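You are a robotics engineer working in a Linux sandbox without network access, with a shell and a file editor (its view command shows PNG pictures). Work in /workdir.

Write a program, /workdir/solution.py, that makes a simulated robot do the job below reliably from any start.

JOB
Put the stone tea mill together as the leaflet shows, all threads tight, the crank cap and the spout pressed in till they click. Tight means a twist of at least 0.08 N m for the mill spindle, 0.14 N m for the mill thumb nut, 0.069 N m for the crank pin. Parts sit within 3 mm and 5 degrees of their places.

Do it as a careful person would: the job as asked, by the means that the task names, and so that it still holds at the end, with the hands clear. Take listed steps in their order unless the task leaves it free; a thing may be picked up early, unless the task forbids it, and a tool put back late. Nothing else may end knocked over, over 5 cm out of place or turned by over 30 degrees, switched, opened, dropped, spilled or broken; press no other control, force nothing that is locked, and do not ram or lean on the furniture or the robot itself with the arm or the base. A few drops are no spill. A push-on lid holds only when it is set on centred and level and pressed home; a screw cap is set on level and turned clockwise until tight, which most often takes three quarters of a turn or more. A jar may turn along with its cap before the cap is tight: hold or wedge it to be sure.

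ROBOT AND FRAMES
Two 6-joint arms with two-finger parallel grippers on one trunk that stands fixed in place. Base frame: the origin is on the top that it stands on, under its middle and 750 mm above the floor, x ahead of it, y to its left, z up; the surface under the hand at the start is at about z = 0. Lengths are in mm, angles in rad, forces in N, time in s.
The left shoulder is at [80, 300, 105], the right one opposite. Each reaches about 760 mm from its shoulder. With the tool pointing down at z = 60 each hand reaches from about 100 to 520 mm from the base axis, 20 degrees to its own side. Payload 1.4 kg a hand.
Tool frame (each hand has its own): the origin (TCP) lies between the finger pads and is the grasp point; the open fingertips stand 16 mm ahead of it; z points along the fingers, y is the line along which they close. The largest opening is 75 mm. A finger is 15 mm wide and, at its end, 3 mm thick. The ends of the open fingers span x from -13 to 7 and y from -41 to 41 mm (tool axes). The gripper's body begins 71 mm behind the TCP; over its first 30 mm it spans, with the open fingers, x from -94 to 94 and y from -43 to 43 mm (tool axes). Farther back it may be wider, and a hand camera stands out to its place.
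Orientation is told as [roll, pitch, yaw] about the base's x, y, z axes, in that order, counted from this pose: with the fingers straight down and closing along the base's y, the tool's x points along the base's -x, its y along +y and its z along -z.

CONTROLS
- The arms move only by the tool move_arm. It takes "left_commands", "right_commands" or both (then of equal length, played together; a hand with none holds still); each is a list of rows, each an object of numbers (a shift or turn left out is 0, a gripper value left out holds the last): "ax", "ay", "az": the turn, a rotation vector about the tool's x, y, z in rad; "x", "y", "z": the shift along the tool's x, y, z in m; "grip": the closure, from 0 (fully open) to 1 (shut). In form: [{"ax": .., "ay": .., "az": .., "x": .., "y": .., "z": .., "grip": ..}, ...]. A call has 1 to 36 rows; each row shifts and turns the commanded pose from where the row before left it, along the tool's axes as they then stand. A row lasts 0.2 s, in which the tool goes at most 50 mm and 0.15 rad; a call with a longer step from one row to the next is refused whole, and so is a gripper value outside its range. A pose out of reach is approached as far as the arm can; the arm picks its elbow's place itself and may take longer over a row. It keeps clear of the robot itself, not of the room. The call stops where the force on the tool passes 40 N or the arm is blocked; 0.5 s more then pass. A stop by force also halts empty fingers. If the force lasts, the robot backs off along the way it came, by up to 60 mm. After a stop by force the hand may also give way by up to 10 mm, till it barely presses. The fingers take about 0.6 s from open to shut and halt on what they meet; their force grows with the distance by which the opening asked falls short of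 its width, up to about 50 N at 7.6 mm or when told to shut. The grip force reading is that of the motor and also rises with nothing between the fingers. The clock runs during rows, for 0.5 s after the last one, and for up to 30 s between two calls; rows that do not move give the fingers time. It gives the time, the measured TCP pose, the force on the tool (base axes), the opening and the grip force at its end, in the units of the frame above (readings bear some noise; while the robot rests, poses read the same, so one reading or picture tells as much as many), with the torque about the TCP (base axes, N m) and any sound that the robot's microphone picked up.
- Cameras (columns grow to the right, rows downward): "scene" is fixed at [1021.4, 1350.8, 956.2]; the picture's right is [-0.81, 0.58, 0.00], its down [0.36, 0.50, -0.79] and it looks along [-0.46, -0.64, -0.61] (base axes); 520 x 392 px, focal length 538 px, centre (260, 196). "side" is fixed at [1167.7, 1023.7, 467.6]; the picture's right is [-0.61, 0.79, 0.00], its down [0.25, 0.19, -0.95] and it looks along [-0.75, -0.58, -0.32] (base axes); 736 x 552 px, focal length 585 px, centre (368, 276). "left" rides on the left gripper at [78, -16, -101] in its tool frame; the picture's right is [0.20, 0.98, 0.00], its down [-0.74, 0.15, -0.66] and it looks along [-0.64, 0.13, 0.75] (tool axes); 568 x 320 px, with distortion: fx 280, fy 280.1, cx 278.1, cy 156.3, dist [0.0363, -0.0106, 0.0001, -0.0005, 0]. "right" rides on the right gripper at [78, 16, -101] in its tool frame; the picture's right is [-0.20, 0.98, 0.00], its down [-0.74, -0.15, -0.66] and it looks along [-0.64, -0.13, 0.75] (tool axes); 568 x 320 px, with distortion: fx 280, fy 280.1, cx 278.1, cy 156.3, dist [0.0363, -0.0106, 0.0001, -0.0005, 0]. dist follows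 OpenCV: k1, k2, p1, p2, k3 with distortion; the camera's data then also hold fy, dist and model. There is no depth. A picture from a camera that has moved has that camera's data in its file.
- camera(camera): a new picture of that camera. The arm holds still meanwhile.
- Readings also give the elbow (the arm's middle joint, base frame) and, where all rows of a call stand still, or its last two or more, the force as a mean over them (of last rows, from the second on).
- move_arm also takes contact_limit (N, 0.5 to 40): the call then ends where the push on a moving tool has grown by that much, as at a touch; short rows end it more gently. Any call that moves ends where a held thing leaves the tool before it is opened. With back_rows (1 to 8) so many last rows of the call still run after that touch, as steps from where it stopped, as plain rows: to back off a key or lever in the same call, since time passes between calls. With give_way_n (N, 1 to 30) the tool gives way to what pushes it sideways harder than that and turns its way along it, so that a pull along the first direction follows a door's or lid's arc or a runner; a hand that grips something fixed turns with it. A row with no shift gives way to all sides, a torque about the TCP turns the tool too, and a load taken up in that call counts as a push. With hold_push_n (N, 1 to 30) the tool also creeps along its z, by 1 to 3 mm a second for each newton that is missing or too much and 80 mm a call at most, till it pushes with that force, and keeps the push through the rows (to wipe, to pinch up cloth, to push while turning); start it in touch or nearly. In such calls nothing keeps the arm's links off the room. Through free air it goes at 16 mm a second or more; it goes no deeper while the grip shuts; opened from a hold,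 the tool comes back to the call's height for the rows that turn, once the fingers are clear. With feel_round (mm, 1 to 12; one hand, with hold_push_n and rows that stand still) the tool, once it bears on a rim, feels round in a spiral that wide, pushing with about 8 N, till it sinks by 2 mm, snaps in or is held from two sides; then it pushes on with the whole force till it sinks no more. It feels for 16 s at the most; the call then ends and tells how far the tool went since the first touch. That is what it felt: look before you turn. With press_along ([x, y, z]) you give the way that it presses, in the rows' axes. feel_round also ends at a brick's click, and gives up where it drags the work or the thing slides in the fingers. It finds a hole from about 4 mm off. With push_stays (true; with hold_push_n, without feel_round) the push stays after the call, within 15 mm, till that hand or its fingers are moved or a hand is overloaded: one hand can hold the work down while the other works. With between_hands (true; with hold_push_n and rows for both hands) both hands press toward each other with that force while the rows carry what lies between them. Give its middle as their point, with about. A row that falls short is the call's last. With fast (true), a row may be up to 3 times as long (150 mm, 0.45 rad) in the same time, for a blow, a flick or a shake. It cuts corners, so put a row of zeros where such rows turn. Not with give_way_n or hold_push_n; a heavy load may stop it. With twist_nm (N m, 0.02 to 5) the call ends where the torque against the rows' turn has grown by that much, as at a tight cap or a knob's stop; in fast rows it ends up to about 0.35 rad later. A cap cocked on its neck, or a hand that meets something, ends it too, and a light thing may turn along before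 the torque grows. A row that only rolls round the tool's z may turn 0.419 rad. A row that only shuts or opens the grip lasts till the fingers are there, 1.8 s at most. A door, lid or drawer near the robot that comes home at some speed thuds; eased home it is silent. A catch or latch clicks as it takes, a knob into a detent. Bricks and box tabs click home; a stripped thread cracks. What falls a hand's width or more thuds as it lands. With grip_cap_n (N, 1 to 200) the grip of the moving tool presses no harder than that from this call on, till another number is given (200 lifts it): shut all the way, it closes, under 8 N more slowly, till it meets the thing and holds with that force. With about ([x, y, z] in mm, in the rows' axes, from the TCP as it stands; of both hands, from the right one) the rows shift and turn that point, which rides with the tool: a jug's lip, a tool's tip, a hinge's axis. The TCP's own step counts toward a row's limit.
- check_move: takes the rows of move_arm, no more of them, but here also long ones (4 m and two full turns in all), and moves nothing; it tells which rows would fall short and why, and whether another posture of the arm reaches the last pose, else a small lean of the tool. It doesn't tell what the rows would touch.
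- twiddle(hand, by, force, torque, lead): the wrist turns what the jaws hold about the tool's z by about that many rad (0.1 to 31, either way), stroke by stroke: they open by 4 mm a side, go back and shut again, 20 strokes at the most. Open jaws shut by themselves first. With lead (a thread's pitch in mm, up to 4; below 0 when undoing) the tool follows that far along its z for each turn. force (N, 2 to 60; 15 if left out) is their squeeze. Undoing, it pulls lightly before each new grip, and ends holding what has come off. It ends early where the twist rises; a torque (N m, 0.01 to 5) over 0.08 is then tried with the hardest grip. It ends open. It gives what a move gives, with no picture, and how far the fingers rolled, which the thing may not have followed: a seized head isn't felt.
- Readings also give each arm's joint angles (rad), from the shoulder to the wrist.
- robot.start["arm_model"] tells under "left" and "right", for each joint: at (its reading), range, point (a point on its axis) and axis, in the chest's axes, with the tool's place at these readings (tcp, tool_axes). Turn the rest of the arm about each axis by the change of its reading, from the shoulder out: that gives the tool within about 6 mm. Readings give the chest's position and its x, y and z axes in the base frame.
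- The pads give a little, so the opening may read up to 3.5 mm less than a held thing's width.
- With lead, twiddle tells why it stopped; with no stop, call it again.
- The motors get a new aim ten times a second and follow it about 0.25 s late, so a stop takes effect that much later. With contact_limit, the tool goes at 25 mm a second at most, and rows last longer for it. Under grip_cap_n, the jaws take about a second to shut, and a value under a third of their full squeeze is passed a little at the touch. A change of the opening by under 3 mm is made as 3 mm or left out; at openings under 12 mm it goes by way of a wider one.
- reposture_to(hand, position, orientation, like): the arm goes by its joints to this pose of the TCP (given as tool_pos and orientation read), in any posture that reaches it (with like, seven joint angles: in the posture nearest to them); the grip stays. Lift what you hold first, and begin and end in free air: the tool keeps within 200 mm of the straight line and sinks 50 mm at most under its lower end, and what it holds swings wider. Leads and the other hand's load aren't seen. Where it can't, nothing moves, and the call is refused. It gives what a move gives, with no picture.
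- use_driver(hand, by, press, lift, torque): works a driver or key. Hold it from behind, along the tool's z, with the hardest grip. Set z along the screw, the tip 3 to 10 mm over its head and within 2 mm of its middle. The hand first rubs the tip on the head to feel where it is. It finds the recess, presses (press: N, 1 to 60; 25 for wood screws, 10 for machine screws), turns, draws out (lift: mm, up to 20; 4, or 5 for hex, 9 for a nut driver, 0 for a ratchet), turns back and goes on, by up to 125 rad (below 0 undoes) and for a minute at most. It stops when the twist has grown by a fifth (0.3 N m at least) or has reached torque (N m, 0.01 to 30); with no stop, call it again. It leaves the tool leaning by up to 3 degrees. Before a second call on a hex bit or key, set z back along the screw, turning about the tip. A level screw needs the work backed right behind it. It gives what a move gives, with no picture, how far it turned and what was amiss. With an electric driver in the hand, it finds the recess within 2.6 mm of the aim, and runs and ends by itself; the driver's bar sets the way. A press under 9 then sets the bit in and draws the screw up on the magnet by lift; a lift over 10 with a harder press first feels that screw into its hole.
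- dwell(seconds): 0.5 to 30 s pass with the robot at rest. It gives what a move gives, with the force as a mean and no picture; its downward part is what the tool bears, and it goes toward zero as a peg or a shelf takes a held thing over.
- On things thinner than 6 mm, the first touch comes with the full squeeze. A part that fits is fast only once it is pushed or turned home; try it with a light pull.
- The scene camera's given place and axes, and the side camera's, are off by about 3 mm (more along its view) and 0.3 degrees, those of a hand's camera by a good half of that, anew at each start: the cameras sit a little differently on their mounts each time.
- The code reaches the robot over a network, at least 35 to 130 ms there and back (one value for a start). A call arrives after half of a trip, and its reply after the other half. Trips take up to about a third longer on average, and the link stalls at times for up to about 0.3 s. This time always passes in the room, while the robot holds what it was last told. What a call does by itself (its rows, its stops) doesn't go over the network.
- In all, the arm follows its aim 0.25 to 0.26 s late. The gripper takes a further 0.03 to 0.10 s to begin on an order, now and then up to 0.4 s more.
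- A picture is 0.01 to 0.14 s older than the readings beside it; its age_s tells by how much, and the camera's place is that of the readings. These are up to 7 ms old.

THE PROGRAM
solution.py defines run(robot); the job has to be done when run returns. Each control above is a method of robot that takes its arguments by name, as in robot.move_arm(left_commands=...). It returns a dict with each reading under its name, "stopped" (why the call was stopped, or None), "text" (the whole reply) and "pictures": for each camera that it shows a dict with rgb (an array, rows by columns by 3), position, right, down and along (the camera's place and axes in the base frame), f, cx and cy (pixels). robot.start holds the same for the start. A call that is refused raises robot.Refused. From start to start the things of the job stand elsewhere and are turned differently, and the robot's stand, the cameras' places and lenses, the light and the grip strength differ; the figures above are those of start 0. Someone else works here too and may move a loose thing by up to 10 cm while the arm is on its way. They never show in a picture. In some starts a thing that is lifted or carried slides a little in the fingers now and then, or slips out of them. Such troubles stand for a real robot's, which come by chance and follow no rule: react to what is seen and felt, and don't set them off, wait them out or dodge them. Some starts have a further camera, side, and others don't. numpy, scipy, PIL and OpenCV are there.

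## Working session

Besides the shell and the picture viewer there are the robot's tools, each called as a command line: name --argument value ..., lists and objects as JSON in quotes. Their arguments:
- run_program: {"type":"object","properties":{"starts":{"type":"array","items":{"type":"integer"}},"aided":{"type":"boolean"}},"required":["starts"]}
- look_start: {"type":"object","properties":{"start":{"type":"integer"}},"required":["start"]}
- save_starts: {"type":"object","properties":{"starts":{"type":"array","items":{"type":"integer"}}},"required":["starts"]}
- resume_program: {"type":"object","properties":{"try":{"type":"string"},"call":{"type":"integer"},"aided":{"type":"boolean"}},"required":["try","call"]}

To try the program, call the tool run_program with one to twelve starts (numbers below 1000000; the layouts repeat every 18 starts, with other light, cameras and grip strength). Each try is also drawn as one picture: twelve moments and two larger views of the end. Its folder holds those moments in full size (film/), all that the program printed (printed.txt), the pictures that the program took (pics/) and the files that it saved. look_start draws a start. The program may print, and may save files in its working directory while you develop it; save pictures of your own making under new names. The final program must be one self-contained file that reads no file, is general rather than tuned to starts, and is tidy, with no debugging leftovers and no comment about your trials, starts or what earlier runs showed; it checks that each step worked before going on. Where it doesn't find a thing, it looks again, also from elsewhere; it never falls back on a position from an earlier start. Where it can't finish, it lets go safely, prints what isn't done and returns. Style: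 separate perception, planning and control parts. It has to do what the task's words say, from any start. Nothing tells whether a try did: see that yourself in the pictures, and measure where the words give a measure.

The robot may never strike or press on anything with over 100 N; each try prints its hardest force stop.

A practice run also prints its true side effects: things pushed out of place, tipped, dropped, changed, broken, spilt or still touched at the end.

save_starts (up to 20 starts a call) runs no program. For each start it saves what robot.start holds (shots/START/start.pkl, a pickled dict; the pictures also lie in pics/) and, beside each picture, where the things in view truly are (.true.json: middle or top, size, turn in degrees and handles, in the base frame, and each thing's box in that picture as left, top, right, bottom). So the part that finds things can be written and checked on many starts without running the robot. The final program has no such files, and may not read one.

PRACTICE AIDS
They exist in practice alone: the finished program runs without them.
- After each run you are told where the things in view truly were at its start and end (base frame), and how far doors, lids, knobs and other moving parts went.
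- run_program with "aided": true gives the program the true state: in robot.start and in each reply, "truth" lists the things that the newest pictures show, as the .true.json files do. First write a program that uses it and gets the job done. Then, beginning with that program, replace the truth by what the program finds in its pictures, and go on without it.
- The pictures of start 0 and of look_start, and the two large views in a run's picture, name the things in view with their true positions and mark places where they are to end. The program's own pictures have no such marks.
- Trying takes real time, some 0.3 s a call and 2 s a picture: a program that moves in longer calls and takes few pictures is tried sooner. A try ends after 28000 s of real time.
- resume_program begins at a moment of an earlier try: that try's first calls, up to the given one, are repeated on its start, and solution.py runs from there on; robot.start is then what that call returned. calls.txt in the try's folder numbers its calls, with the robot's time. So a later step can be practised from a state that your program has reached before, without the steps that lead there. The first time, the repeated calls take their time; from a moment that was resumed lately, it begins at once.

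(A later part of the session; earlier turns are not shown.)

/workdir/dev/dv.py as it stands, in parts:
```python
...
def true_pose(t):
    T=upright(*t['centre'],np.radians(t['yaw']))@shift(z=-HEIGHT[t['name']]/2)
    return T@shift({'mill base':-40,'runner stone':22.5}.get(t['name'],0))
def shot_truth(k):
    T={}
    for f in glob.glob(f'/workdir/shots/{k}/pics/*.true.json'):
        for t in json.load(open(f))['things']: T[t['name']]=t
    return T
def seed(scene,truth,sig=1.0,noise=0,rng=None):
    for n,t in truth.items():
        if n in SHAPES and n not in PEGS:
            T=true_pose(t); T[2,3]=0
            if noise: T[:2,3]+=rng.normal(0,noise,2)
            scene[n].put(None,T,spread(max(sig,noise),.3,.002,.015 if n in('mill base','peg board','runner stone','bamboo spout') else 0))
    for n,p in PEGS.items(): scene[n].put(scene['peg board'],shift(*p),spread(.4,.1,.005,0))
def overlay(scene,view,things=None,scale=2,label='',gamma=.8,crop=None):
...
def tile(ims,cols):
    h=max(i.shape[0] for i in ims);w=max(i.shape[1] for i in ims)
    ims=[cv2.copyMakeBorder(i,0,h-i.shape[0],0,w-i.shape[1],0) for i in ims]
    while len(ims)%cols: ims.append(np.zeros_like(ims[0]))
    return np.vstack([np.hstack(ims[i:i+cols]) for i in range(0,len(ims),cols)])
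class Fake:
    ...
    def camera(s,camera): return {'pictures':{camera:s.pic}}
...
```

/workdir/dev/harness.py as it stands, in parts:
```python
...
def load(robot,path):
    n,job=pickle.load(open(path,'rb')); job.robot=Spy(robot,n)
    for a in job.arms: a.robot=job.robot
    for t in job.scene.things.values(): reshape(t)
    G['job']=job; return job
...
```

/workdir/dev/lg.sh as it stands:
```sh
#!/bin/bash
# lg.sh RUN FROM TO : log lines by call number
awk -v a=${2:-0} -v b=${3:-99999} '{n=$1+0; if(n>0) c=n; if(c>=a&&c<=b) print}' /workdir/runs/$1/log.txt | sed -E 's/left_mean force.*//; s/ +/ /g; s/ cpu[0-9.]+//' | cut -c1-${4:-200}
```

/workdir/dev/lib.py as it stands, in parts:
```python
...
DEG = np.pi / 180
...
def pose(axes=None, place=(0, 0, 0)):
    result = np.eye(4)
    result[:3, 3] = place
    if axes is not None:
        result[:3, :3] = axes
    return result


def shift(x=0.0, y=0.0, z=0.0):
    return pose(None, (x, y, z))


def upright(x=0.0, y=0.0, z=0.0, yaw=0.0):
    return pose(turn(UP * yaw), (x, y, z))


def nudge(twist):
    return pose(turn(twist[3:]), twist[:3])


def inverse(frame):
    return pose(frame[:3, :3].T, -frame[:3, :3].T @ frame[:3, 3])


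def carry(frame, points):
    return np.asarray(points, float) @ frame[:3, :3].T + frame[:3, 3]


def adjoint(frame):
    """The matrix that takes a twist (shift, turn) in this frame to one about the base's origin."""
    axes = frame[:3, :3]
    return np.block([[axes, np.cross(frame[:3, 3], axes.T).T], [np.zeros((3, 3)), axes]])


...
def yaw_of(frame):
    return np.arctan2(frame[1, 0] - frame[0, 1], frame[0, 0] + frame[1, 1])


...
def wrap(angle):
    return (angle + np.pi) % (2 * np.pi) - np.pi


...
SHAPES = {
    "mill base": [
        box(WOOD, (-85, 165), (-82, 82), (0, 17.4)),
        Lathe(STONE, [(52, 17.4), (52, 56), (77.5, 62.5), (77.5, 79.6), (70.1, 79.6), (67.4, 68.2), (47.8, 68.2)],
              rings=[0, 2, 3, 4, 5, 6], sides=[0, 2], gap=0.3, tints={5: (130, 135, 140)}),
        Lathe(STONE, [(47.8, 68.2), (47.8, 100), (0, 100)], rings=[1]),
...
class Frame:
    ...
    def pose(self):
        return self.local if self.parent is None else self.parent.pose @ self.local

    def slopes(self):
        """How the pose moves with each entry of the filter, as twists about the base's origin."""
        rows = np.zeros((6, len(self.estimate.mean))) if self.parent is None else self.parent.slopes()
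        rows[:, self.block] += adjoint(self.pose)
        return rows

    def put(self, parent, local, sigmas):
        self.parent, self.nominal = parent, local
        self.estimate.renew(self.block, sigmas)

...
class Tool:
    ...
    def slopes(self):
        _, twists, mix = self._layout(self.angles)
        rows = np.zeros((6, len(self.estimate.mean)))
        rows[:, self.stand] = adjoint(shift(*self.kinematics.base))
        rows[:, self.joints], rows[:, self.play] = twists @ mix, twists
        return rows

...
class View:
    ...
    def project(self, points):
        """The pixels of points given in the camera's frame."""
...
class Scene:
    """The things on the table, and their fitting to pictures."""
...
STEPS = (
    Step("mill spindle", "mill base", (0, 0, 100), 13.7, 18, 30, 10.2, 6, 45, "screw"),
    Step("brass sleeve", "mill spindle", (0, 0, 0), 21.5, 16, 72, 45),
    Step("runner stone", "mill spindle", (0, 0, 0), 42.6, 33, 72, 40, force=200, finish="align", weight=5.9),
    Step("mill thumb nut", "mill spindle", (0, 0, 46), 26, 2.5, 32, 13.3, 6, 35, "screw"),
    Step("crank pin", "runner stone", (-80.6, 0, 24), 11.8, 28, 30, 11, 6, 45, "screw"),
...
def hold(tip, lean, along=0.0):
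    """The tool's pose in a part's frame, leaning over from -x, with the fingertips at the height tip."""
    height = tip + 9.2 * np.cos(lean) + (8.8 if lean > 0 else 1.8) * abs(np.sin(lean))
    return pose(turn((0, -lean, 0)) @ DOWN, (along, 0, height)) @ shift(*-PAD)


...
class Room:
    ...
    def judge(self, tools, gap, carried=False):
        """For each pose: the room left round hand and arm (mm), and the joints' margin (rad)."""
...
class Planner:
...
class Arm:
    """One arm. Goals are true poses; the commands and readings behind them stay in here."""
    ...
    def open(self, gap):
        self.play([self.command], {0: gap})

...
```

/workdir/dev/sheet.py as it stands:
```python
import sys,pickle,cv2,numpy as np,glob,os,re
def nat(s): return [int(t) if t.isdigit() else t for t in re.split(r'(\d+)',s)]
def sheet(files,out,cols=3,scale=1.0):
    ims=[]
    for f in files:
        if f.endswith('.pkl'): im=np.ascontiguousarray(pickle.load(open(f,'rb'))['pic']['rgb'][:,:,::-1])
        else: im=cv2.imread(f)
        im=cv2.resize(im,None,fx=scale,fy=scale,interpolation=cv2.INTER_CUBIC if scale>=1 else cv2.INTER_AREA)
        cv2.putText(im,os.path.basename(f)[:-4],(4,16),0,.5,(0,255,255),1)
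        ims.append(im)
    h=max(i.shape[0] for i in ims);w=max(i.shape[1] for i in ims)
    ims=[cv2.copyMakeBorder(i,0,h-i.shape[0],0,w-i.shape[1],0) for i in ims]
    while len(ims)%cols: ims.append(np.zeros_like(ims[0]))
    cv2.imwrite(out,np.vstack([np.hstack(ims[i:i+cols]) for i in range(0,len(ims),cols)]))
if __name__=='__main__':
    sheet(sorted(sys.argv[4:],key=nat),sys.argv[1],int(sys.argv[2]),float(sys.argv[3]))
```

View /workdir/tmp/a.png

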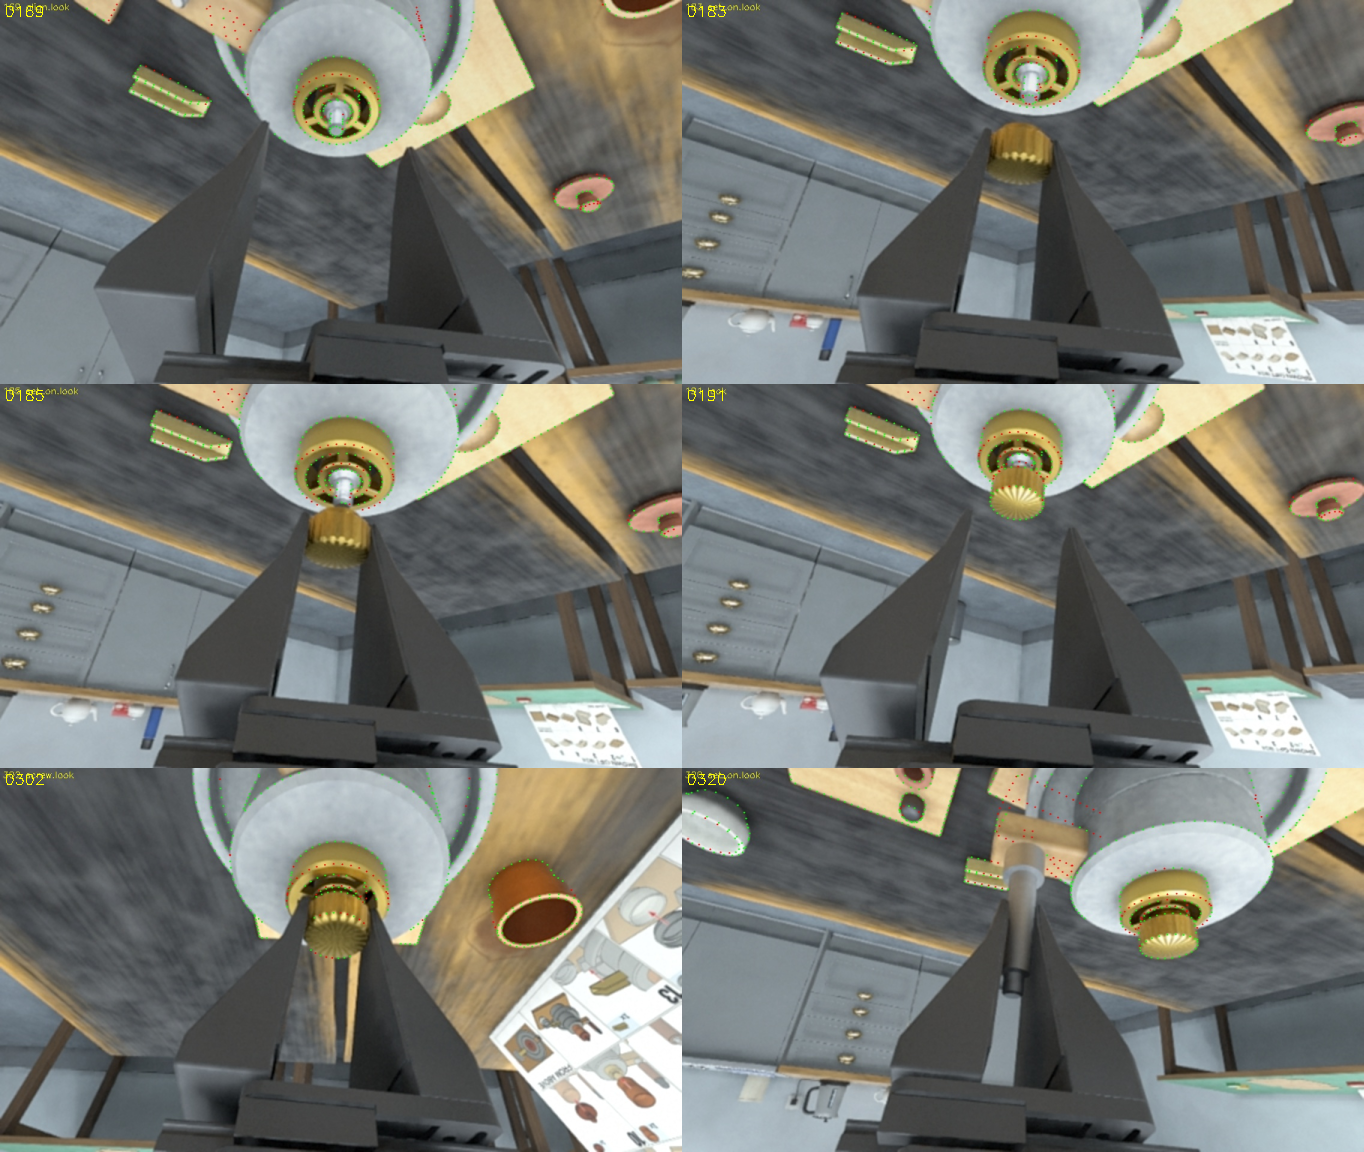

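```bash
cd /workdir; cat > tmp/z1.py <<'P'
import sys; sys.path.insert(0,'/workdir/dev')
from dv import *
import lib
def show(run,calls,names,out='tmp/a.png',half=55,scale=4,cols=3):
    ims=[]
    for n in calls:
        sc,view=pickle.load(open(f'/workdir/runs/{run}/d/{n:04d}.pkl','rb'))
        th=[sc[x] for x in names]
        u=view.project(carry(inverse(view.camera.pose)@th[0].pose,th[0].middle))
        c=(max(u[0]-half,0),max(u[1]-half,0),u[0]+half,u[1]+half)
        ims.append(overlay(sc,view,th,scale,str(n),crop=c))
    cv2.imwrite(out,tile(ims,cols))
if __name__=='__main__':
    show(sys.argv[1],[int(x) for x in sys.argv[2].split(',')],[next(k for k in SHAPES if k.endswith(x)) for x in sys.argv[3].split(',')],half=int(sys.argv[4]) if len(sys.argv)>4 else 55,scale=int(sys.argv[5]) if len(sys.argv)>5 else 4)
P
python3 tmp/z1.py 012_start12 179,187,190,192,198,205 nut,spindle,stone;  dev/lg.sh 012_start7 54 90 230 | grep -v look.choose
```

```text
 55 72.7 r reach_for.travel n14 p(149,-472,87) lag(0.3,-0.7,1.3) F(2,0,1) Tz-0.04 g46.8/0 
 56 look reach_for.look cam(-0.9,0.4,-0.1) base=0.80 stone=0.77 lid=0.84 bowl=0.49 sieve=0.90 spout=0.91
 57 74.5 r reach_for.go n3 p(155,-483,45) lag(1.1,-1.8,2.7) F(0,0,0) Tz-0.05 g46.8/0 
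 58 look reach_for.look cam(-0.3,0.3,-0.2) base=0.90 stone=0.62 bowl=0.53 sieve=0.84 spout=0.83
 59 75.8 r reach_for.go n2 p(156,-485,25) lag(1.0,-1.0,2.7) F(1,-1,2) Tz-0.04 g46.8/0 
 60 76.7 r reach_for.go n1 p(157,-487,18) lag(1.4,-1.4,2.5) F(-0,1,3) Tz0.00 g46.8/0 
 61 78.4 r pick.close n1 p(157,-487,18) lag(1.8,-1.3,2.5) F(-1,1,1) Tz0.02 g21.4/30 
 62 80.0 r pick n5 p(157,-485,29) lag(1.6,0.6,-2.3) F(-0,0,-1) Tz0.04 g21.4/30 
 63 80.8 r pick.go n1 p(158,-487,49) lag(2.1,0.3,-1.6) F(-1,-1,-1) Tz0.00 g21.4/31 
 64 look pick.look cam(-0.3,-0.1,0.1) base=0.92 stone=0.76 bowl=0.57 sieve=0.98
 66 85.9 r set_on.travel n15 p(294,-460,111) lag(-1.2,0.2,0.1) F(-2,1,-0) Tz0.02 g21.4/31 rel(-0.5,-0.8,30.1)(0.4,-0.3) 
 67 look set_on.look cam(0.1,-0.4,0.6) base=0.97 stone=0.84 hopper=0.94 lid=0.89 bowl=0.67 sieve=0.97
 68 88.2 r line_up.go n1 p(297,-462,106) lag(1.0,-0.0,3.4) F(-0,-1,1) Tz0.02 g21.4/30 rel(0.8,2.4,25.3)(-0.0,-0.2) 
 69 89.0 r settle.slide n1 p(295,-460,100) lag(1.3,0.4,0.7) F(0,1,0) Tz-0.03 g21.4/30 rel(-0.6,0.1,19.2)(0.2,0.1) 
 70 89.8 r settle.slide n1 p(294,-460,100) lag(0.7,0.9,-2.1) F(-2,1,-1) Tz0.02 g21.4/30 rel(-0.4,-0.7,19.2)(0.1,0.3) 
 71 90.6 r settle.slide n1 p(295,-462,104) lag(1.0,0.1,-0.7) F(0,0,-1) Tz-0.02 g21.4/31 rel(0.8,0.4,23.3)(-0.0,0.1) 
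 72 look set_on.look cam(0.3,-0.1,0.1) base=0.94 stone=0.82 hopper=1.00 lid=0.85 bowl=0.69 sieve=0.93
 73 92.8 r line_up.go n1 p(296,-462,102) lag(1.8,-0.3,1.2) F(-1,0,1) Tz0.01 g21.4/30 rel(1.2,0.8,20.9)(-0.1,-0.0) 
 74 93.6 r settle.slide n1 p(294,-461,101) lag(1.4,-0.3,-0.2) F(-0,-1,0) Tz-0.02 g21.4/30 rel(-0.0,-0.5,19.6)(0.1,0.3) 
 75 95.0 r set_on.slide n4 p(295,-460,91) lag(1.7,-0.0,1.2) F(1,-0,2) Tz0.03 g21.4/30 rel(-0.5,-0.3,10.3)(-0.1,-0.1) 
 76 96.0 r set_on.slide n2 p(294,-460,83) lag(1.6,-0.2,2.9) F(-1,0,3) Tz0.00 g21.4/30 rel(-0.4,-0.4,1.7)(-0.1,-0.2) 
 77 97.0 r press n2 p(294,-460,82) lag(7.1,-4.7,11.2) F(1,-1,7) Tz-0.01 g21.4/30 
 78 98.0 r press n2 p(294,-458,81) lag(13.3,-7.1,17.8) F(0,-0,10) Tz-0.02 g21.4/30 heard: snap
 79 99.1 r press n2 p(294,-458,80) lag(19.0,-11.7,25.0) F(-2,2,15) Tz0.02 g21.4/30 
 80 100.1 r press n2 p(293,-458,80) lag(25.0,-15.9,32.0) F(-1,1,18) Tz0.03 g21.4/30 
 81 101.1 r press n2 p(292,-458,78) lag(29.7,-20.2,37.1) F(-1,0,22) Tz-0.03 g21.4/30 
 82 102.1 r press n2 p(291,-457,75) lag(35.4,-24.3,41.0) F(2,-1,25) Tz-0.06 g21.4/30 
 83 103.1 r press n2 p(291,-456,72) lag(41.4,-27.3,43.7) F(2,-2,28) Tz0.04 g21.6/32 
 84 105.5 r let_go n9 p(294,-458,78) lag(7.0,-1.9,-0.7) F(2,-1,-0) Tz0.08 g21.4/30 
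 85 106.6 r let_go.open n1 p(289,-456,79) lag(2.3,0.1,0.4) F(-1,0,-0) Tz0.01 g36.4/0 
 86 108.0 r let_go.go n4 p(290,-444,127) lag(1.0,0.9,0.1) F(0,-1,-2) Tz0.00 g36.4/0 
 87 look look cam(0.1,-0.2,0.1) base=0.96 stone=0.82 hopper=0.92 lid=0.89 bowl=0.79 sieve=0.97 spout=0.85 spout(0.5,1.5,-1.0)
DONE bamboo spout call 87 t 108 in mill (82.6,-0.0,64.0) tilt 0.5 yaw 0 misfit (1.9,0.7,0.5) | truth ([296.0, -445.0, 73.0], 0, -93.0)
SAVED s11 call 87 t 108.0
```

View /workdir/tmp/a.png

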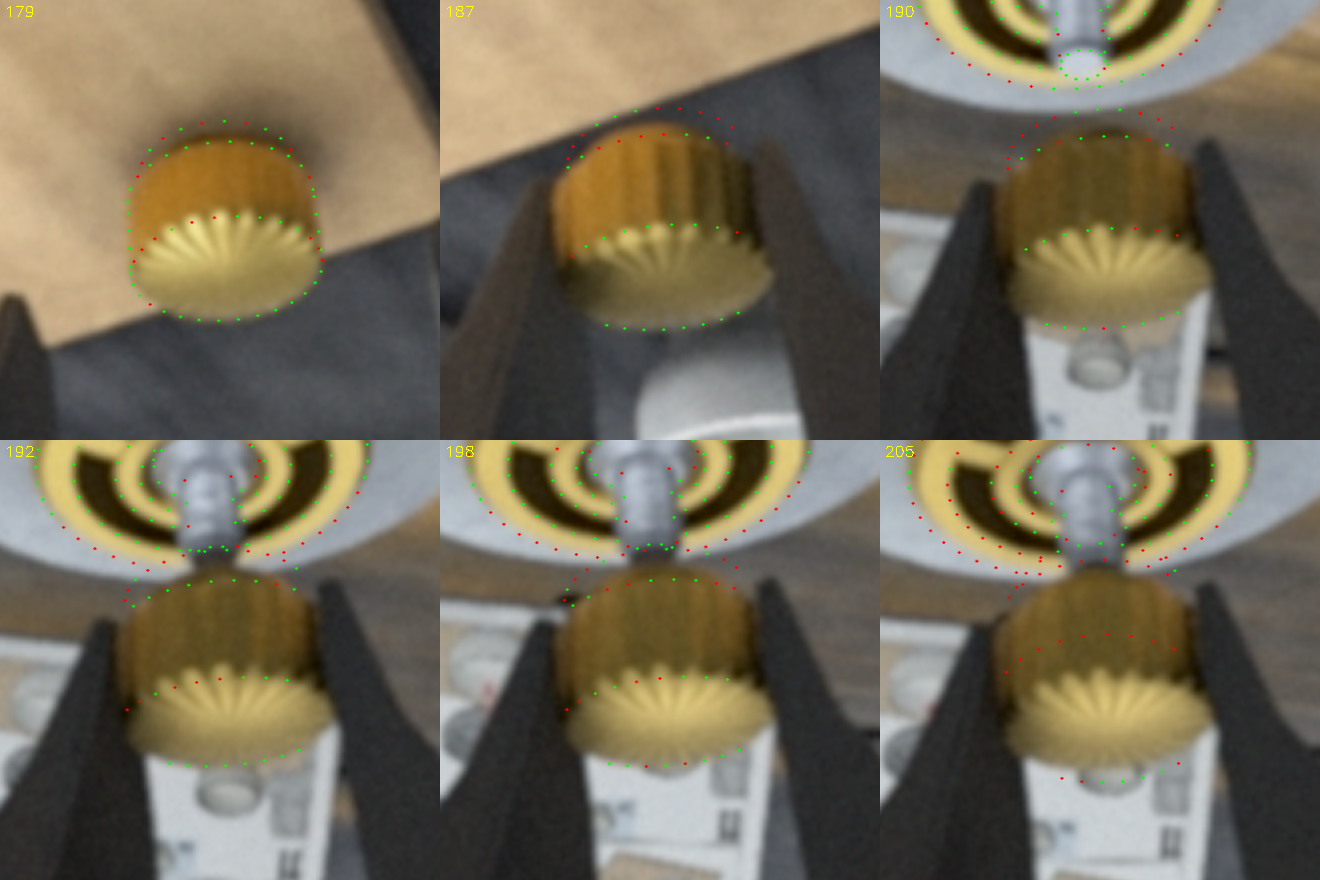

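```bash
cd /workdir; grep -h "heard" runs/012_start*/log.txt | sed -E 's/(.{40}).*(heard.*)/\1 \2/' | cut -c1-100; dev/lg.sh 012_start0 150 169 150 | grep -v look.choose; cat > tmp/z2.py <<'P'
import sys; sys.path.insert(0,'/workdir/dev')
from dv import *
for run,calls in (('012_start0',range(131,170)),('012_start12',range(136,175))):
  ims=[]
  for n in calls:
    f=f'/workdir/runs/{run}/d/{n:04d}.pkl'
    if not os.path.exists(f): continue
    sc,view=pickle.load(open(f,'rb')); r=sc['runner stone']
    J=adjoint(inverse(r.pose))@r.slopes()
    print(run,n,'yaw',round(yaw_of(r.pose)/DEG,1),'sig',round(np.sqrt((J@sc.estimate.cov@J.T)[5,5])/DEG,2))
    ims.append(overlay(sc,view,[r],1,str(n)))
  cv2.imwrite(f'tmp/{run}.png',tile(ims,3))
P
python3 tmp/z2.py
```

```text
  78   98.0 r press                n2  p heard: snap
 150 244.1 l set_on.slide n6 p(273,459,150) lag(-11.0,-7.6,-15.9) F(0,-1,-5) Tz0.02 g43.5/50 rel(0.2,-0.7,1.3)(-0.7,0.9) 
 151 245.5 l let_go n4 p(272,459,150) lag(2.2,2.3,3.8) F(2,2,2) Tz0.01 g43.5/49 
 152 247.3 l let_go.open n1 p(272,459,150) lag(2.4,2.2,3.8) F(0,1,-0) Tz0.01 g56.7/0 
 153 248.7 l let_go.go n4 p(244,447,185) lag(2.5,-1.2,-2.3) F(0,-1,-1) Tz0.06 g56.7/0 
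 154 look look cam(0.2,0.3,-0.3) base=0.96 spindle=0.67 stone=0.74 spout=0.95
 156 251.9 l reach_for.travel n9 p(268,452,199) lag(1.2,-0.9,0.5) F(-1,-2,-1) Tz-0.06 g66.7/0 
 157 look reach_for.look cam(-0.1,0.1,-0.0) base=0.95 spindle=0.88 stone=0.82 hopper=0.94 lid=0.76 spout=0.83
 158 253.4 l reach_for.go n2 p(271,455,176) lag(0.9,-0.7,1.2) F(1,1,1) Tz0.02 g66.7/0 
 159 look reach_for.look cam(0.3,-0.2,-0.1) base=0.93 spindle=0.79 stone=0.78 hopper=0.94 lid=0.80 spout=0.82
 160 255.0 l reach_for.go n2 p(274,457,156) lag(0.4,-1.1,1.3) F(1,1,0) Tz0.01 g66.7/0 
 161 255.8 l reach_for.go n1 p(275,458,150) lag(0.3,-1.5,2.1) F(0,0,0) Tz0.02 g66.7/0 
 162 257.0 l align n3 p(278,458,150) lag(2.1,0.5,2.5) F(-1,-0,-0) Tz-0.03 g66.7/0 
 163 258.7 l align.close n1 p(277,458,150) lag(1.3,0.8,2.7) F(-0,-1,0) Tz0.01 g43.5/25 
 164 262.1 l align n14 p(277,461,150) lag(1.1,-2.1,3.1) F(2,0,5) Tz0.18 g43.7/26 
 165 263.1 l align.open n1 p(281,464,151) lag(5.2,0.7,3.9) F(0,1,3) Tz0.03 g66.7/0 
 166 266.1 l align n12 p(276,456,150) lag(0.9,-1.7,4.3) F(-1,-2,1) Tz-0.02 g66.7/0 
 167 267.1 l let_go.open n1 p(276,456,150) lag(1.3,-1.7,4.3) F(0,0,3) Tz-0.08 g56.7/0 
 168 268.4 l let_go.go n4 p(269,452,195) lag(1.0,-0.5,-0.2) F(-0,-0,-2) Tz0.00 g56.7/0 
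 169 look align.look cam(0.8,0.1,-0.3) base=0.85 spindle=0.88 stone=0.82 hopper=0.93 lid=0.74 spout=0.90
DONE runner stone call 169 t 268 in mill (-0.2,-0.3,100.3) tilt 0.1 yaw 0 misfit (0.5,0.5,0.0) | truth ([283.0, 438.0, 123.0], 0, 103.0)
SAVED s2 call 169 t 268.4
===== 3 mill thumb nut
012_start0 133 yaw -112.0 sig 0.22
012_start0 135 yaw -111.9 sig 0.23
012_start0 141 yaw -111.6 sig 0.29
012_start0 144 yaw -164.9 sig 0.3
012_start0 147 yaw -165.5 sig 0.25
012_start0 154 yaw -165.8 sig 0.24
012_start0 157 yaw -165.5 sig 0.21
012_start0 159 yaw -165.6 sig 0.2
012_start0 169 yaw 89.6 sig 2.92
012_start12 138 yaw 104.4 sig 0.22
012_start12 140 yaw 104.4 sig 0.24
012_start12 146 yaw 104.4 sig 0.28
012_start12 149 yaw -133.8 sig 0.2
012_start12 152 yaw -134.0 sig 0.2
012_start12 159 yaw -134.0 sig 0.2
012_start12 162 yaw -134.0 sig 0.19
012_start12 164 yaw -133.9 sig 0.19
012_start12 174 yaw -87.9 sig 0.25
```

View /workdir/tmp/012_start12.png

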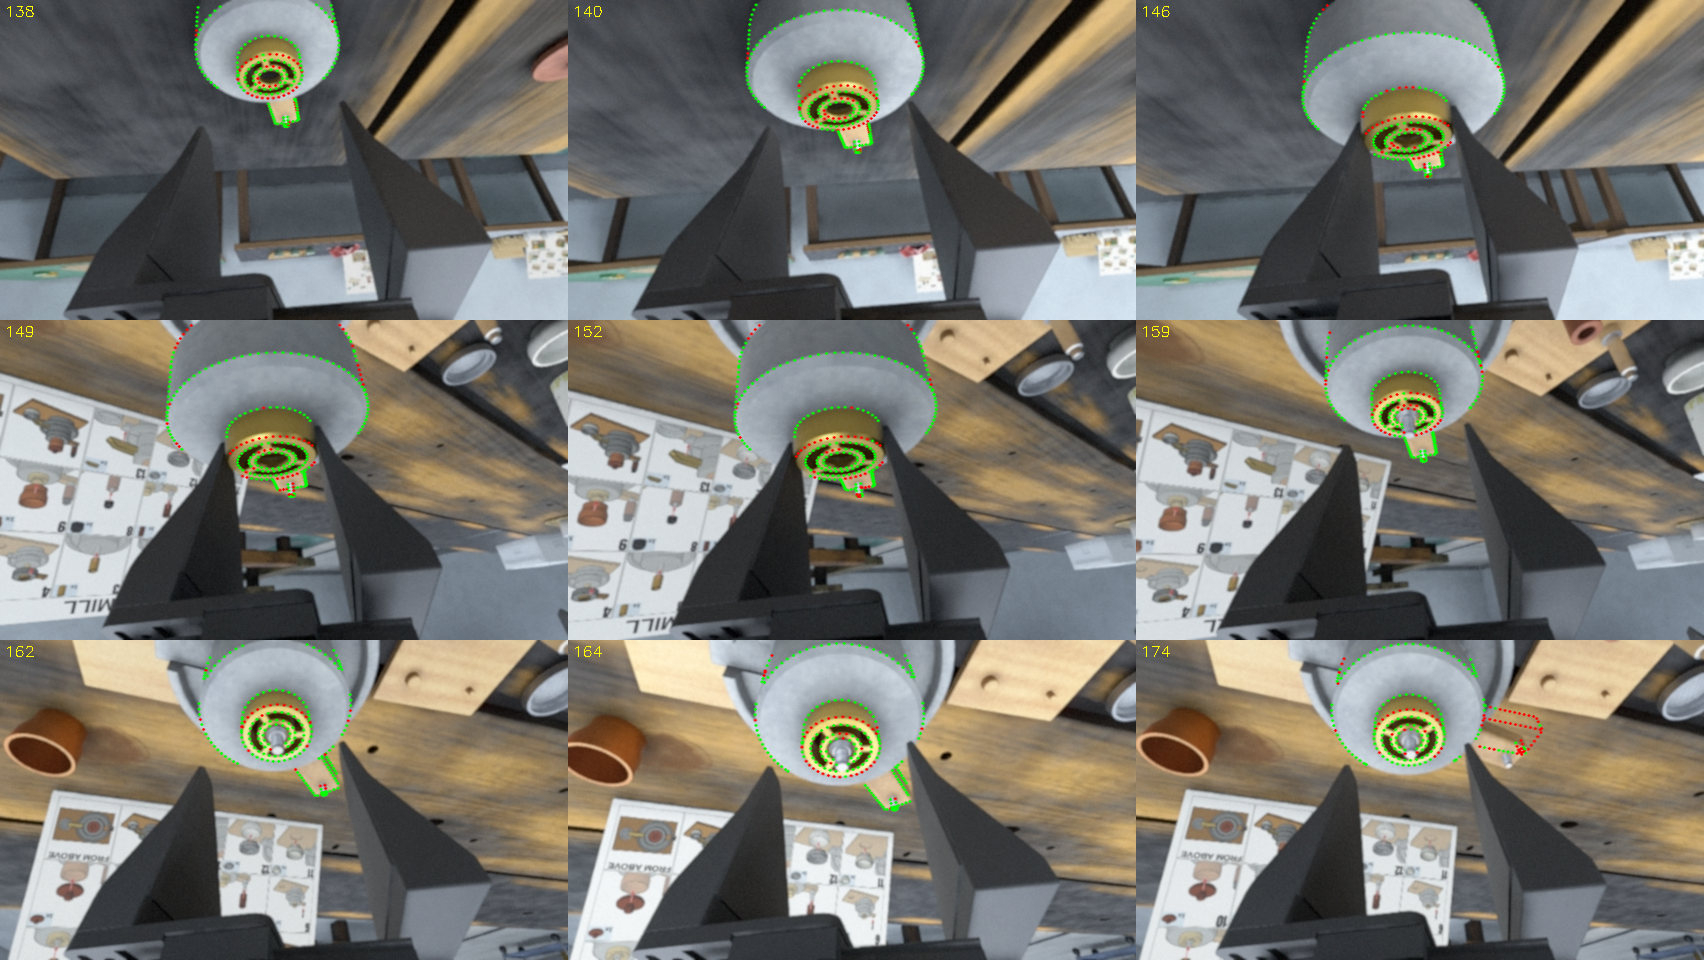

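```bash
cd /workdir
cat tmp/p1.py; cat dev/refine.py; cat tmp/r2.py; python3 - <<'P'
import sys; sys.path.insert(0,'/workdir/dev')
from dv import *
for k in range(18):
    T=shot_truth(k); m=true_pose(T['mill base']); s=T.get('bamboo spout')
    side=1 if m[1,3]>0 else -1
    g=carry(m,(100,0,0)); d=g[:2]-(60,300*side)
    print(k,'mill',m[:2,3].round(),round(yaw_of(m)/DEG),'grip r %.0f offradial %.0f'%(np.hypot(*d),wrap(yaw_of(m)-np.arctan2(d[1],d[0]))/DEG),'spout',s and (s['centre'][:2],s['yaw']), s and 'r %.0f'%np.hypot(s['centre'][0]-60,s['centre'][1]-300*side))
P
```

```text
import sys; sys.path.insert(0,'dev')
from dv import *
def lean_roll(arm,T):
    q,m=arm.tool.angles_for(T[None]); return '%2.0f/%4.0f'%(np.degrees(np.arccos(-T[2,2])),np.degrees(q[0,5]))
for k in map(int,sys.argv[1:]):
    r=Fake(k); sc=Scene(); arms=[Arm(r,s,sc) for s in('left','right')]; seed(sc,shot_truth(k)); P=Planner(sc,arms)
    work=arms[0] if sc['mill base'].pose[1,3]>0 else arms[1]
    for a in arms:
        d=np.array([np.cos(.5),np.sin(.5)*(1 if a.side=='left' else -1)])
        a.tool.read(pose(turn(UP*np.arctan2(d[1],d[0]))@turn([0,-.8,0])@DOWN,np.r_[a.kinematics.base+250*d,300]))
    print('== start',k); t0=time.process_time()
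    for st in STEPS:
        th=sc[st.name]; host=sc[st.host]; place=host.pose@shift(*st.seat)
        if st.finish=='align': place=sc['mill base'].pose@shift(z=100)
        tr=P.transfers(st,th.pose,place,st.clear)
        line='%-15s'%st.name
        if tr:
            t=tr[0]; line+=' %5s cost %.2f pick %s set %s tilt %.0f n=%d'%(t.arm.side,t.cost,lean_roll(t.arm,th.pose@t.grasp),lean_roll(t.arm,place@t.landing@t.grasp),tilt_of(t.landing)/DEG,len(tr))
            if st.finish=='align': line+=' yaw %.0f'%(yaw_of(t.landing)/DEG)
        else: line+=' NONE'
        th.put(host,inverse(host.pose)@place,np.zeros(6))
        if st.finish in('screw','align'):
            try: a,l,a0,a1=P.strokes(st); line+='  | turn %s lean %.0f span %.0f'%(a.side,l/DEG,(a1-a0)/DEG)
            except Trouble as e: line+=str(e)
        print(line)
    print('cpu',time.process_time()-t0)
"""per-curve residuals of a thing's model over dumped looks; zoomed crops"""
from dv import *
def load(f):
    sc,v=pickle.load(open(f,'rb'))
    for t in sc.things.values(): reshape(t)
    return sc,v
def crop(sc,v,name,size=420,dots=True,gamma=.7,only=True):
    th=sc[name]; C=np.vstack([s.corners for s in th.shape]); px=v.project(carry(inverse(v.camera.pose)@th.pose,C))
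    lo,hi=px.min(0),px.max(0); c=(lo+hi)/2; h=(hi-lo).max()*.6; k=size/(2*h)
    M=np.array([[k,0,size/2-k*c[0]],[0,k,size/2-k*c[1]]])
    im=cv2.warpAffine((255*(v.rgb[:,:,::-1]/255.)**gamma).astype(np.uint8),M,(size,size),flags=cv2.INTER_CUBIC)
    if dots:
        e=sc.edges(v,[th],3)[th]
        if len(e):
            m,cl=e.measure(v,.45)
            for u,ok in zip(e.pixels@M[:,:2].T+M[:,2],(cl>0)&(np.abs(m)<.9)): cv2.circle(im,tuple(np.round(u*16).astype(int).tolist()),14,(0,255,0) if ok else (0,0,255),-1,cv2.LINE_AA,4)
    return im
def refit(sc,v,name,s=(1,1,.02)):
    th=sc[name]; th.loosen(spread(s[0],s[1],s[2],.02*(name in TURNED))); return sc.observe(v,[th],0).get(th,0)
def residuals(items,name,sigma=1.2):
    acc={}
    for sc,v in items:
        th=sc[name]; e=sc.edges(v,[th],2.5)[th]
        if len(e)<12: continue
        m,c=e.measure(v,sigma); eye=carry(inverse(th.pose),v.camera.pose[:3,3]); P=carry(inverse(th.pose),e.points); pull=e.slopes[:,:3]@th.pose[:3,:3]
        rad=unit(P*(1,1,0)); J=np.c_[(pull*rad).sum(1),pull[:,2]]; R=np.hypot(*P[:,:2].T)
        for k in np.unique(e.curve):
            o=e.curve==k; ring=np.ptp(P[o,2])<1e-3 and o.sum()>2 and np.ptp(R[o])<1e-3
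            key=('ring',round(R[o][0],1),round(P[o,2][0],1)) if ring else None
            for i in np.flatnonzero(o):
                acc.setdefault(key or ('side',0,5*(P[i,2]//5)),[]).append((*J[i],m[i],c[i]))
    for key,a in sorted(acc.items(),key=lambda x:(x[0][0],x[0][2])):
        a=np.array(a); d=np.zeros(2)
        for _ in range(10):
            w=a[:,3]/(.3**2+(a[:,2]-a[:,:2]@d)**2); d=np.linalg.solve((a[:,:2]*w[:,None]).T@a[:,:2]+np.diag([1,1 if key[0]=='ring' else 1e6])*8,(a[:,:2]*w[:,None]).T@a[:,2])
        print('  %s r%.1f z%.1f n%d  dr %.2f dz %.2f  match now %.2f after %.2f'%(*key,len(a),*d,np.mean((a[:,3]>0)&(np.abs(a[:,2])<.9)),np.mean((a[:,3]>0)&(np.abs(a[:,2]-a[:,:2]@d)<.9))))
import sys; sys.path.insert(0,'dev')
from refine import *
files=sorted(glob.glob(sys.argv[1]),key=nat); ims=[]
for name in sys.argv[2:]:
    name=[n for n in SHAPES if n.endswith(name)][0]; items=[]
    for f in files:
        sc,v=load(f); th=sc[name]
        if not th.known or th not in sc.in_view(v) or np.linalg.norm(th.pose[:3,3]-v.camera.pose[:3,3])>260: continue
        if len(sc.edges(v,[th])[th])<30: continue
        sh=refit(sc,v,name,(1,.7,.015))
        if sh>.45: items.append((sc,v))
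    print(name,len(items)); residuals(items,name)
    ims+=[crop(*items[i],name,300) for i in np.linspace(0,len(items)-1,6).astype(int)]
cv2.imwrite('tmp/a.png',tile(ims,6))
0 mill [277. 460.] 89 grip r 340 offradial 39 spout ([462.0, 421.0], 103.0) r 420
1 mill [317. -33.] -93 grip r 302 offradial -127 spout ([178.0, -129.0], -115.0) r 208
2 mill [256. -91.] -89 grip r 226 offradial -118 spout ([58.0, -122.0], -112.0) r 178
3 mill [278. 455.] 89 grip r 337 offradial 40 spout ([430.0, 470.0], 69.0) r 407
4 mill [277. 536.] 89 grip r 401 offradial 32 spout ([444.0, 541.0], 110.0) r 453
5 mill [284. 528.] 94 grip r 393 offradial 37 spout ([470.0, 546.0], 76.0) r 478
6 mill [305. 553.] 92 grip r 428 offradial 36 spout ([448.0, 583.0], 126.0) r 480
7 mill [ 301. -363.] -93 grip r 287 offradial -58 spout ([152.0, -475.0], -64.0) r 198
8 mill [ 297. -102.] -92 grip r 254 offradial -115 spout ([157.0, -222.0], -67.0) r 124
9 mill [309. 534.] 91 grip r 415 offradial 37 spout ([445.0, 550.0], 116.0) r 459
10 mill [312. -93.] -89 grip r 276 offradial -112 spout ([158.0, -219.0], -64.0) r 127
11 mill [ 303. -357.] -89 grip r 291 offradial -56 spout ([184.0, -435.0], -88.0) r 183
12 mill [ 315. -155.] -89 grip r 261 offradial -99 spout ([168.0, -165.0], -121.0) r 173
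13 mill [ 255. -103.] -89 grip r 220 offradial -115 spout ([101.0, -177.0], -80.0) r 130
14 mill [289. 468.] 86 grip r 357 offradial 37 spout ([470.0, 516.0], 117.0) r 463
15 mill [311. -85.] -94 grip r 270 offradial -119 spout ([160.0, -207.0], -62.0) r 137
16 mill [301. -62.] -88 grip r 280 offradial -117 spout ([136.0, -53.0], -112.0) r 258
17 mill [298. -64.] -90 grip r 274 offradial -120 spout ([103.0, -50.0], -54.0) r 254
```

```bash
cd /workdir; cat > tmp/p2.py <<'P'
import sys; sys.path.insert(0,'dev')
from dv import *
for k in map(int,sys.argv[1:]):
    r=Fake(k); sc=Scene(); arms=[Arm(r,s,sc) for s in('left','right')]; seed(sc,shot_truth(k)); P=Planner(sc,arms)
    for st in STEPS[:-1]:
        th=sc[st.name]; host=sc[st.host]; th.put(host,shift(*st.seat),np.zeros(6))
    sc['runner stone'].put(sc['mill base'],shift(z=100),np.zeros(6))
    place=sc['mill base'].pose@shift(82.5,0,63.3)
    arm=arms[0] if place[1,3]>0 else arms[1]
    room=P.room(arm,sc['bamboo spout'])
    line='%2d'%k
    for psis in ([0],[-10,0,10]):
      for tau in (0,10,20,25,30,35,40,45,55):
        opts=list(itertools.product((17,22,27),(0,180),range(-50,51,5),{tau,-tau},psis))
        tools=np.array([place@shift(z=11*abs(np.sin(t*DEG)))@shift(-9)@upright(yaw=p*DEG)@shift(9)@nudge([0,0,0,t*DEG,0,0])@shift(x)@upright(yaw=s*DEG)@hold(1.5,l*DEG) for x,s,l,t,p in opts])
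        rm,mg=room.judge(tools,32); rm2,mg2=room.judge(shift(z=20)@tools,32)
        rm=np.minimum(rm,rm2); mg=np.minimum(mg,mg2)
        score=np.where(mg>.04,np.minimum(rm,8)-1e-3*np.array([o[0] for o in opts]),-99); i=score.argmax()
        if score[i]>1.5: break
      line+='  | x%d side%d lean%d tau%d psi%d room %.0f margin %.2f'%(*opts[i],rm[i],mg[i])
    print(line,flush=True)
P
python3 tmp/p2.py $(seq 0 17)
```

```text
 0  | x27 side0 lean-15 tau-10 psi0 room 9 margin 0.06  | x27 side0 lean-10 tau0 psi10 room 4 margin 0.08
 1  | x17 side0 lean-45 tau0 psi0 room 9 margin 0.32  | x17 side0 lean-45 tau0 psi-10 room 9 margin 0.05
 2  | x17 side0 lean-45 tau0 psi0 room 9 margin 0.44  | x17 side0 lean-45 tau0 psi-10 room 9 margin 0.50
 3  | x27 side0 lean-15 tau-10 psi0 room 9 margin 0.08  | x27 side0 lean-10 tau0 psi10 room 5 margin 0.09
 4  | x27 side0 lean-10 tau-20 psi0 room 6 margin 0.05  | x27 side0 lean-15 tau-20 psi10 room 8 margin 0.06
 5  | x17 side0 lean-15 tau-20 psi0 room 6 margin 0.05  | x17 side0 lean-20 tau-20 psi10 room 8 margin 0.07
 6  | x22 side0 lean-10 tau-25 psi0 room 8 margin 0.11  | x22 side0 lean-15 tau-20 psi10 room 6 margin 0.05
 7  | x17 side0 lean-25 tau0 psi0 room 9 margin 0.04  | x17 side0 lean-30 tau0 psi-10 room 9 margin 0.06
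 8  | x17 side0 lean-45 tau0 psi0 room 9 margin 0.47  | x17 side0 lean-45 tau0 psi-10 room 9 margin 0.53
 9  | x27 side0 lean-10 tau-20 psi0 room 6 margin 0.07  | x27 side0 lean-15 tau-20 psi10 room 8 margin 0.09
10  | x17 side0 lean-45 tau0 psi0 room 9 margin 0.47  | x17 side0 lean-45 tau0 psi-10 room 9 margin 0.52
11  | x17 side0 lean-20 tau0 psi0 room 8 margin 0.08  | x17 side0 lean-30 tau0 psi-10 room 9 margin 0.04
12  | x17 side0 lean-45 tau0 psi0 room 9 margin 0.27  | x17 side0 lean-45 tau0 psi-10 room 9 margin 0.40
13  | x17 side0 lean-45 tau0 psi0 room 9 margin 0.40  | x17 side0 lean-45 tau0 psi-10 room 9 margin 0.49
14  | x22 side0 lean-15 tau-20 psi0 room 8 margin 0.13  | x27 side0 lean-15 tau-10 psi10 room 8 margin 0.10
15  | x17 side0 lean-45 tau0 psi0 room 9 margin 0.58  | x17 side0 lean-45 tau0 psi-10 room 9 margin 0.35
16  | x17 side0 lean-45 tau0 psi0 room 9 margin 0.57  | x17 side0 lean-45 tau0 psi-10 room 9 margin 0.36
17  | x17 side0 lean-45 tau0 psi0 room 9 margin 0.58  | x17 side0 lean-45 tau0 psi-10 room 9 margin 0.32
```

```bash
cd /workdir; ls shots/0/pics; python3 dev/sheet.py tmp/a.png 4 0.95 $(for k in 0 1 2 4 6 7 8 11 12 13 15 17; do ls shots/$k/pics/*scene.png; done)
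```

```text
000_left.json
000_left.png
000_left.true.json
000_right.json
000_right.png
000_right.true.json
000_scene.json
000_scene.png
000_scene.true.json
000_side.json
000_side.png
000_side.true.json
```

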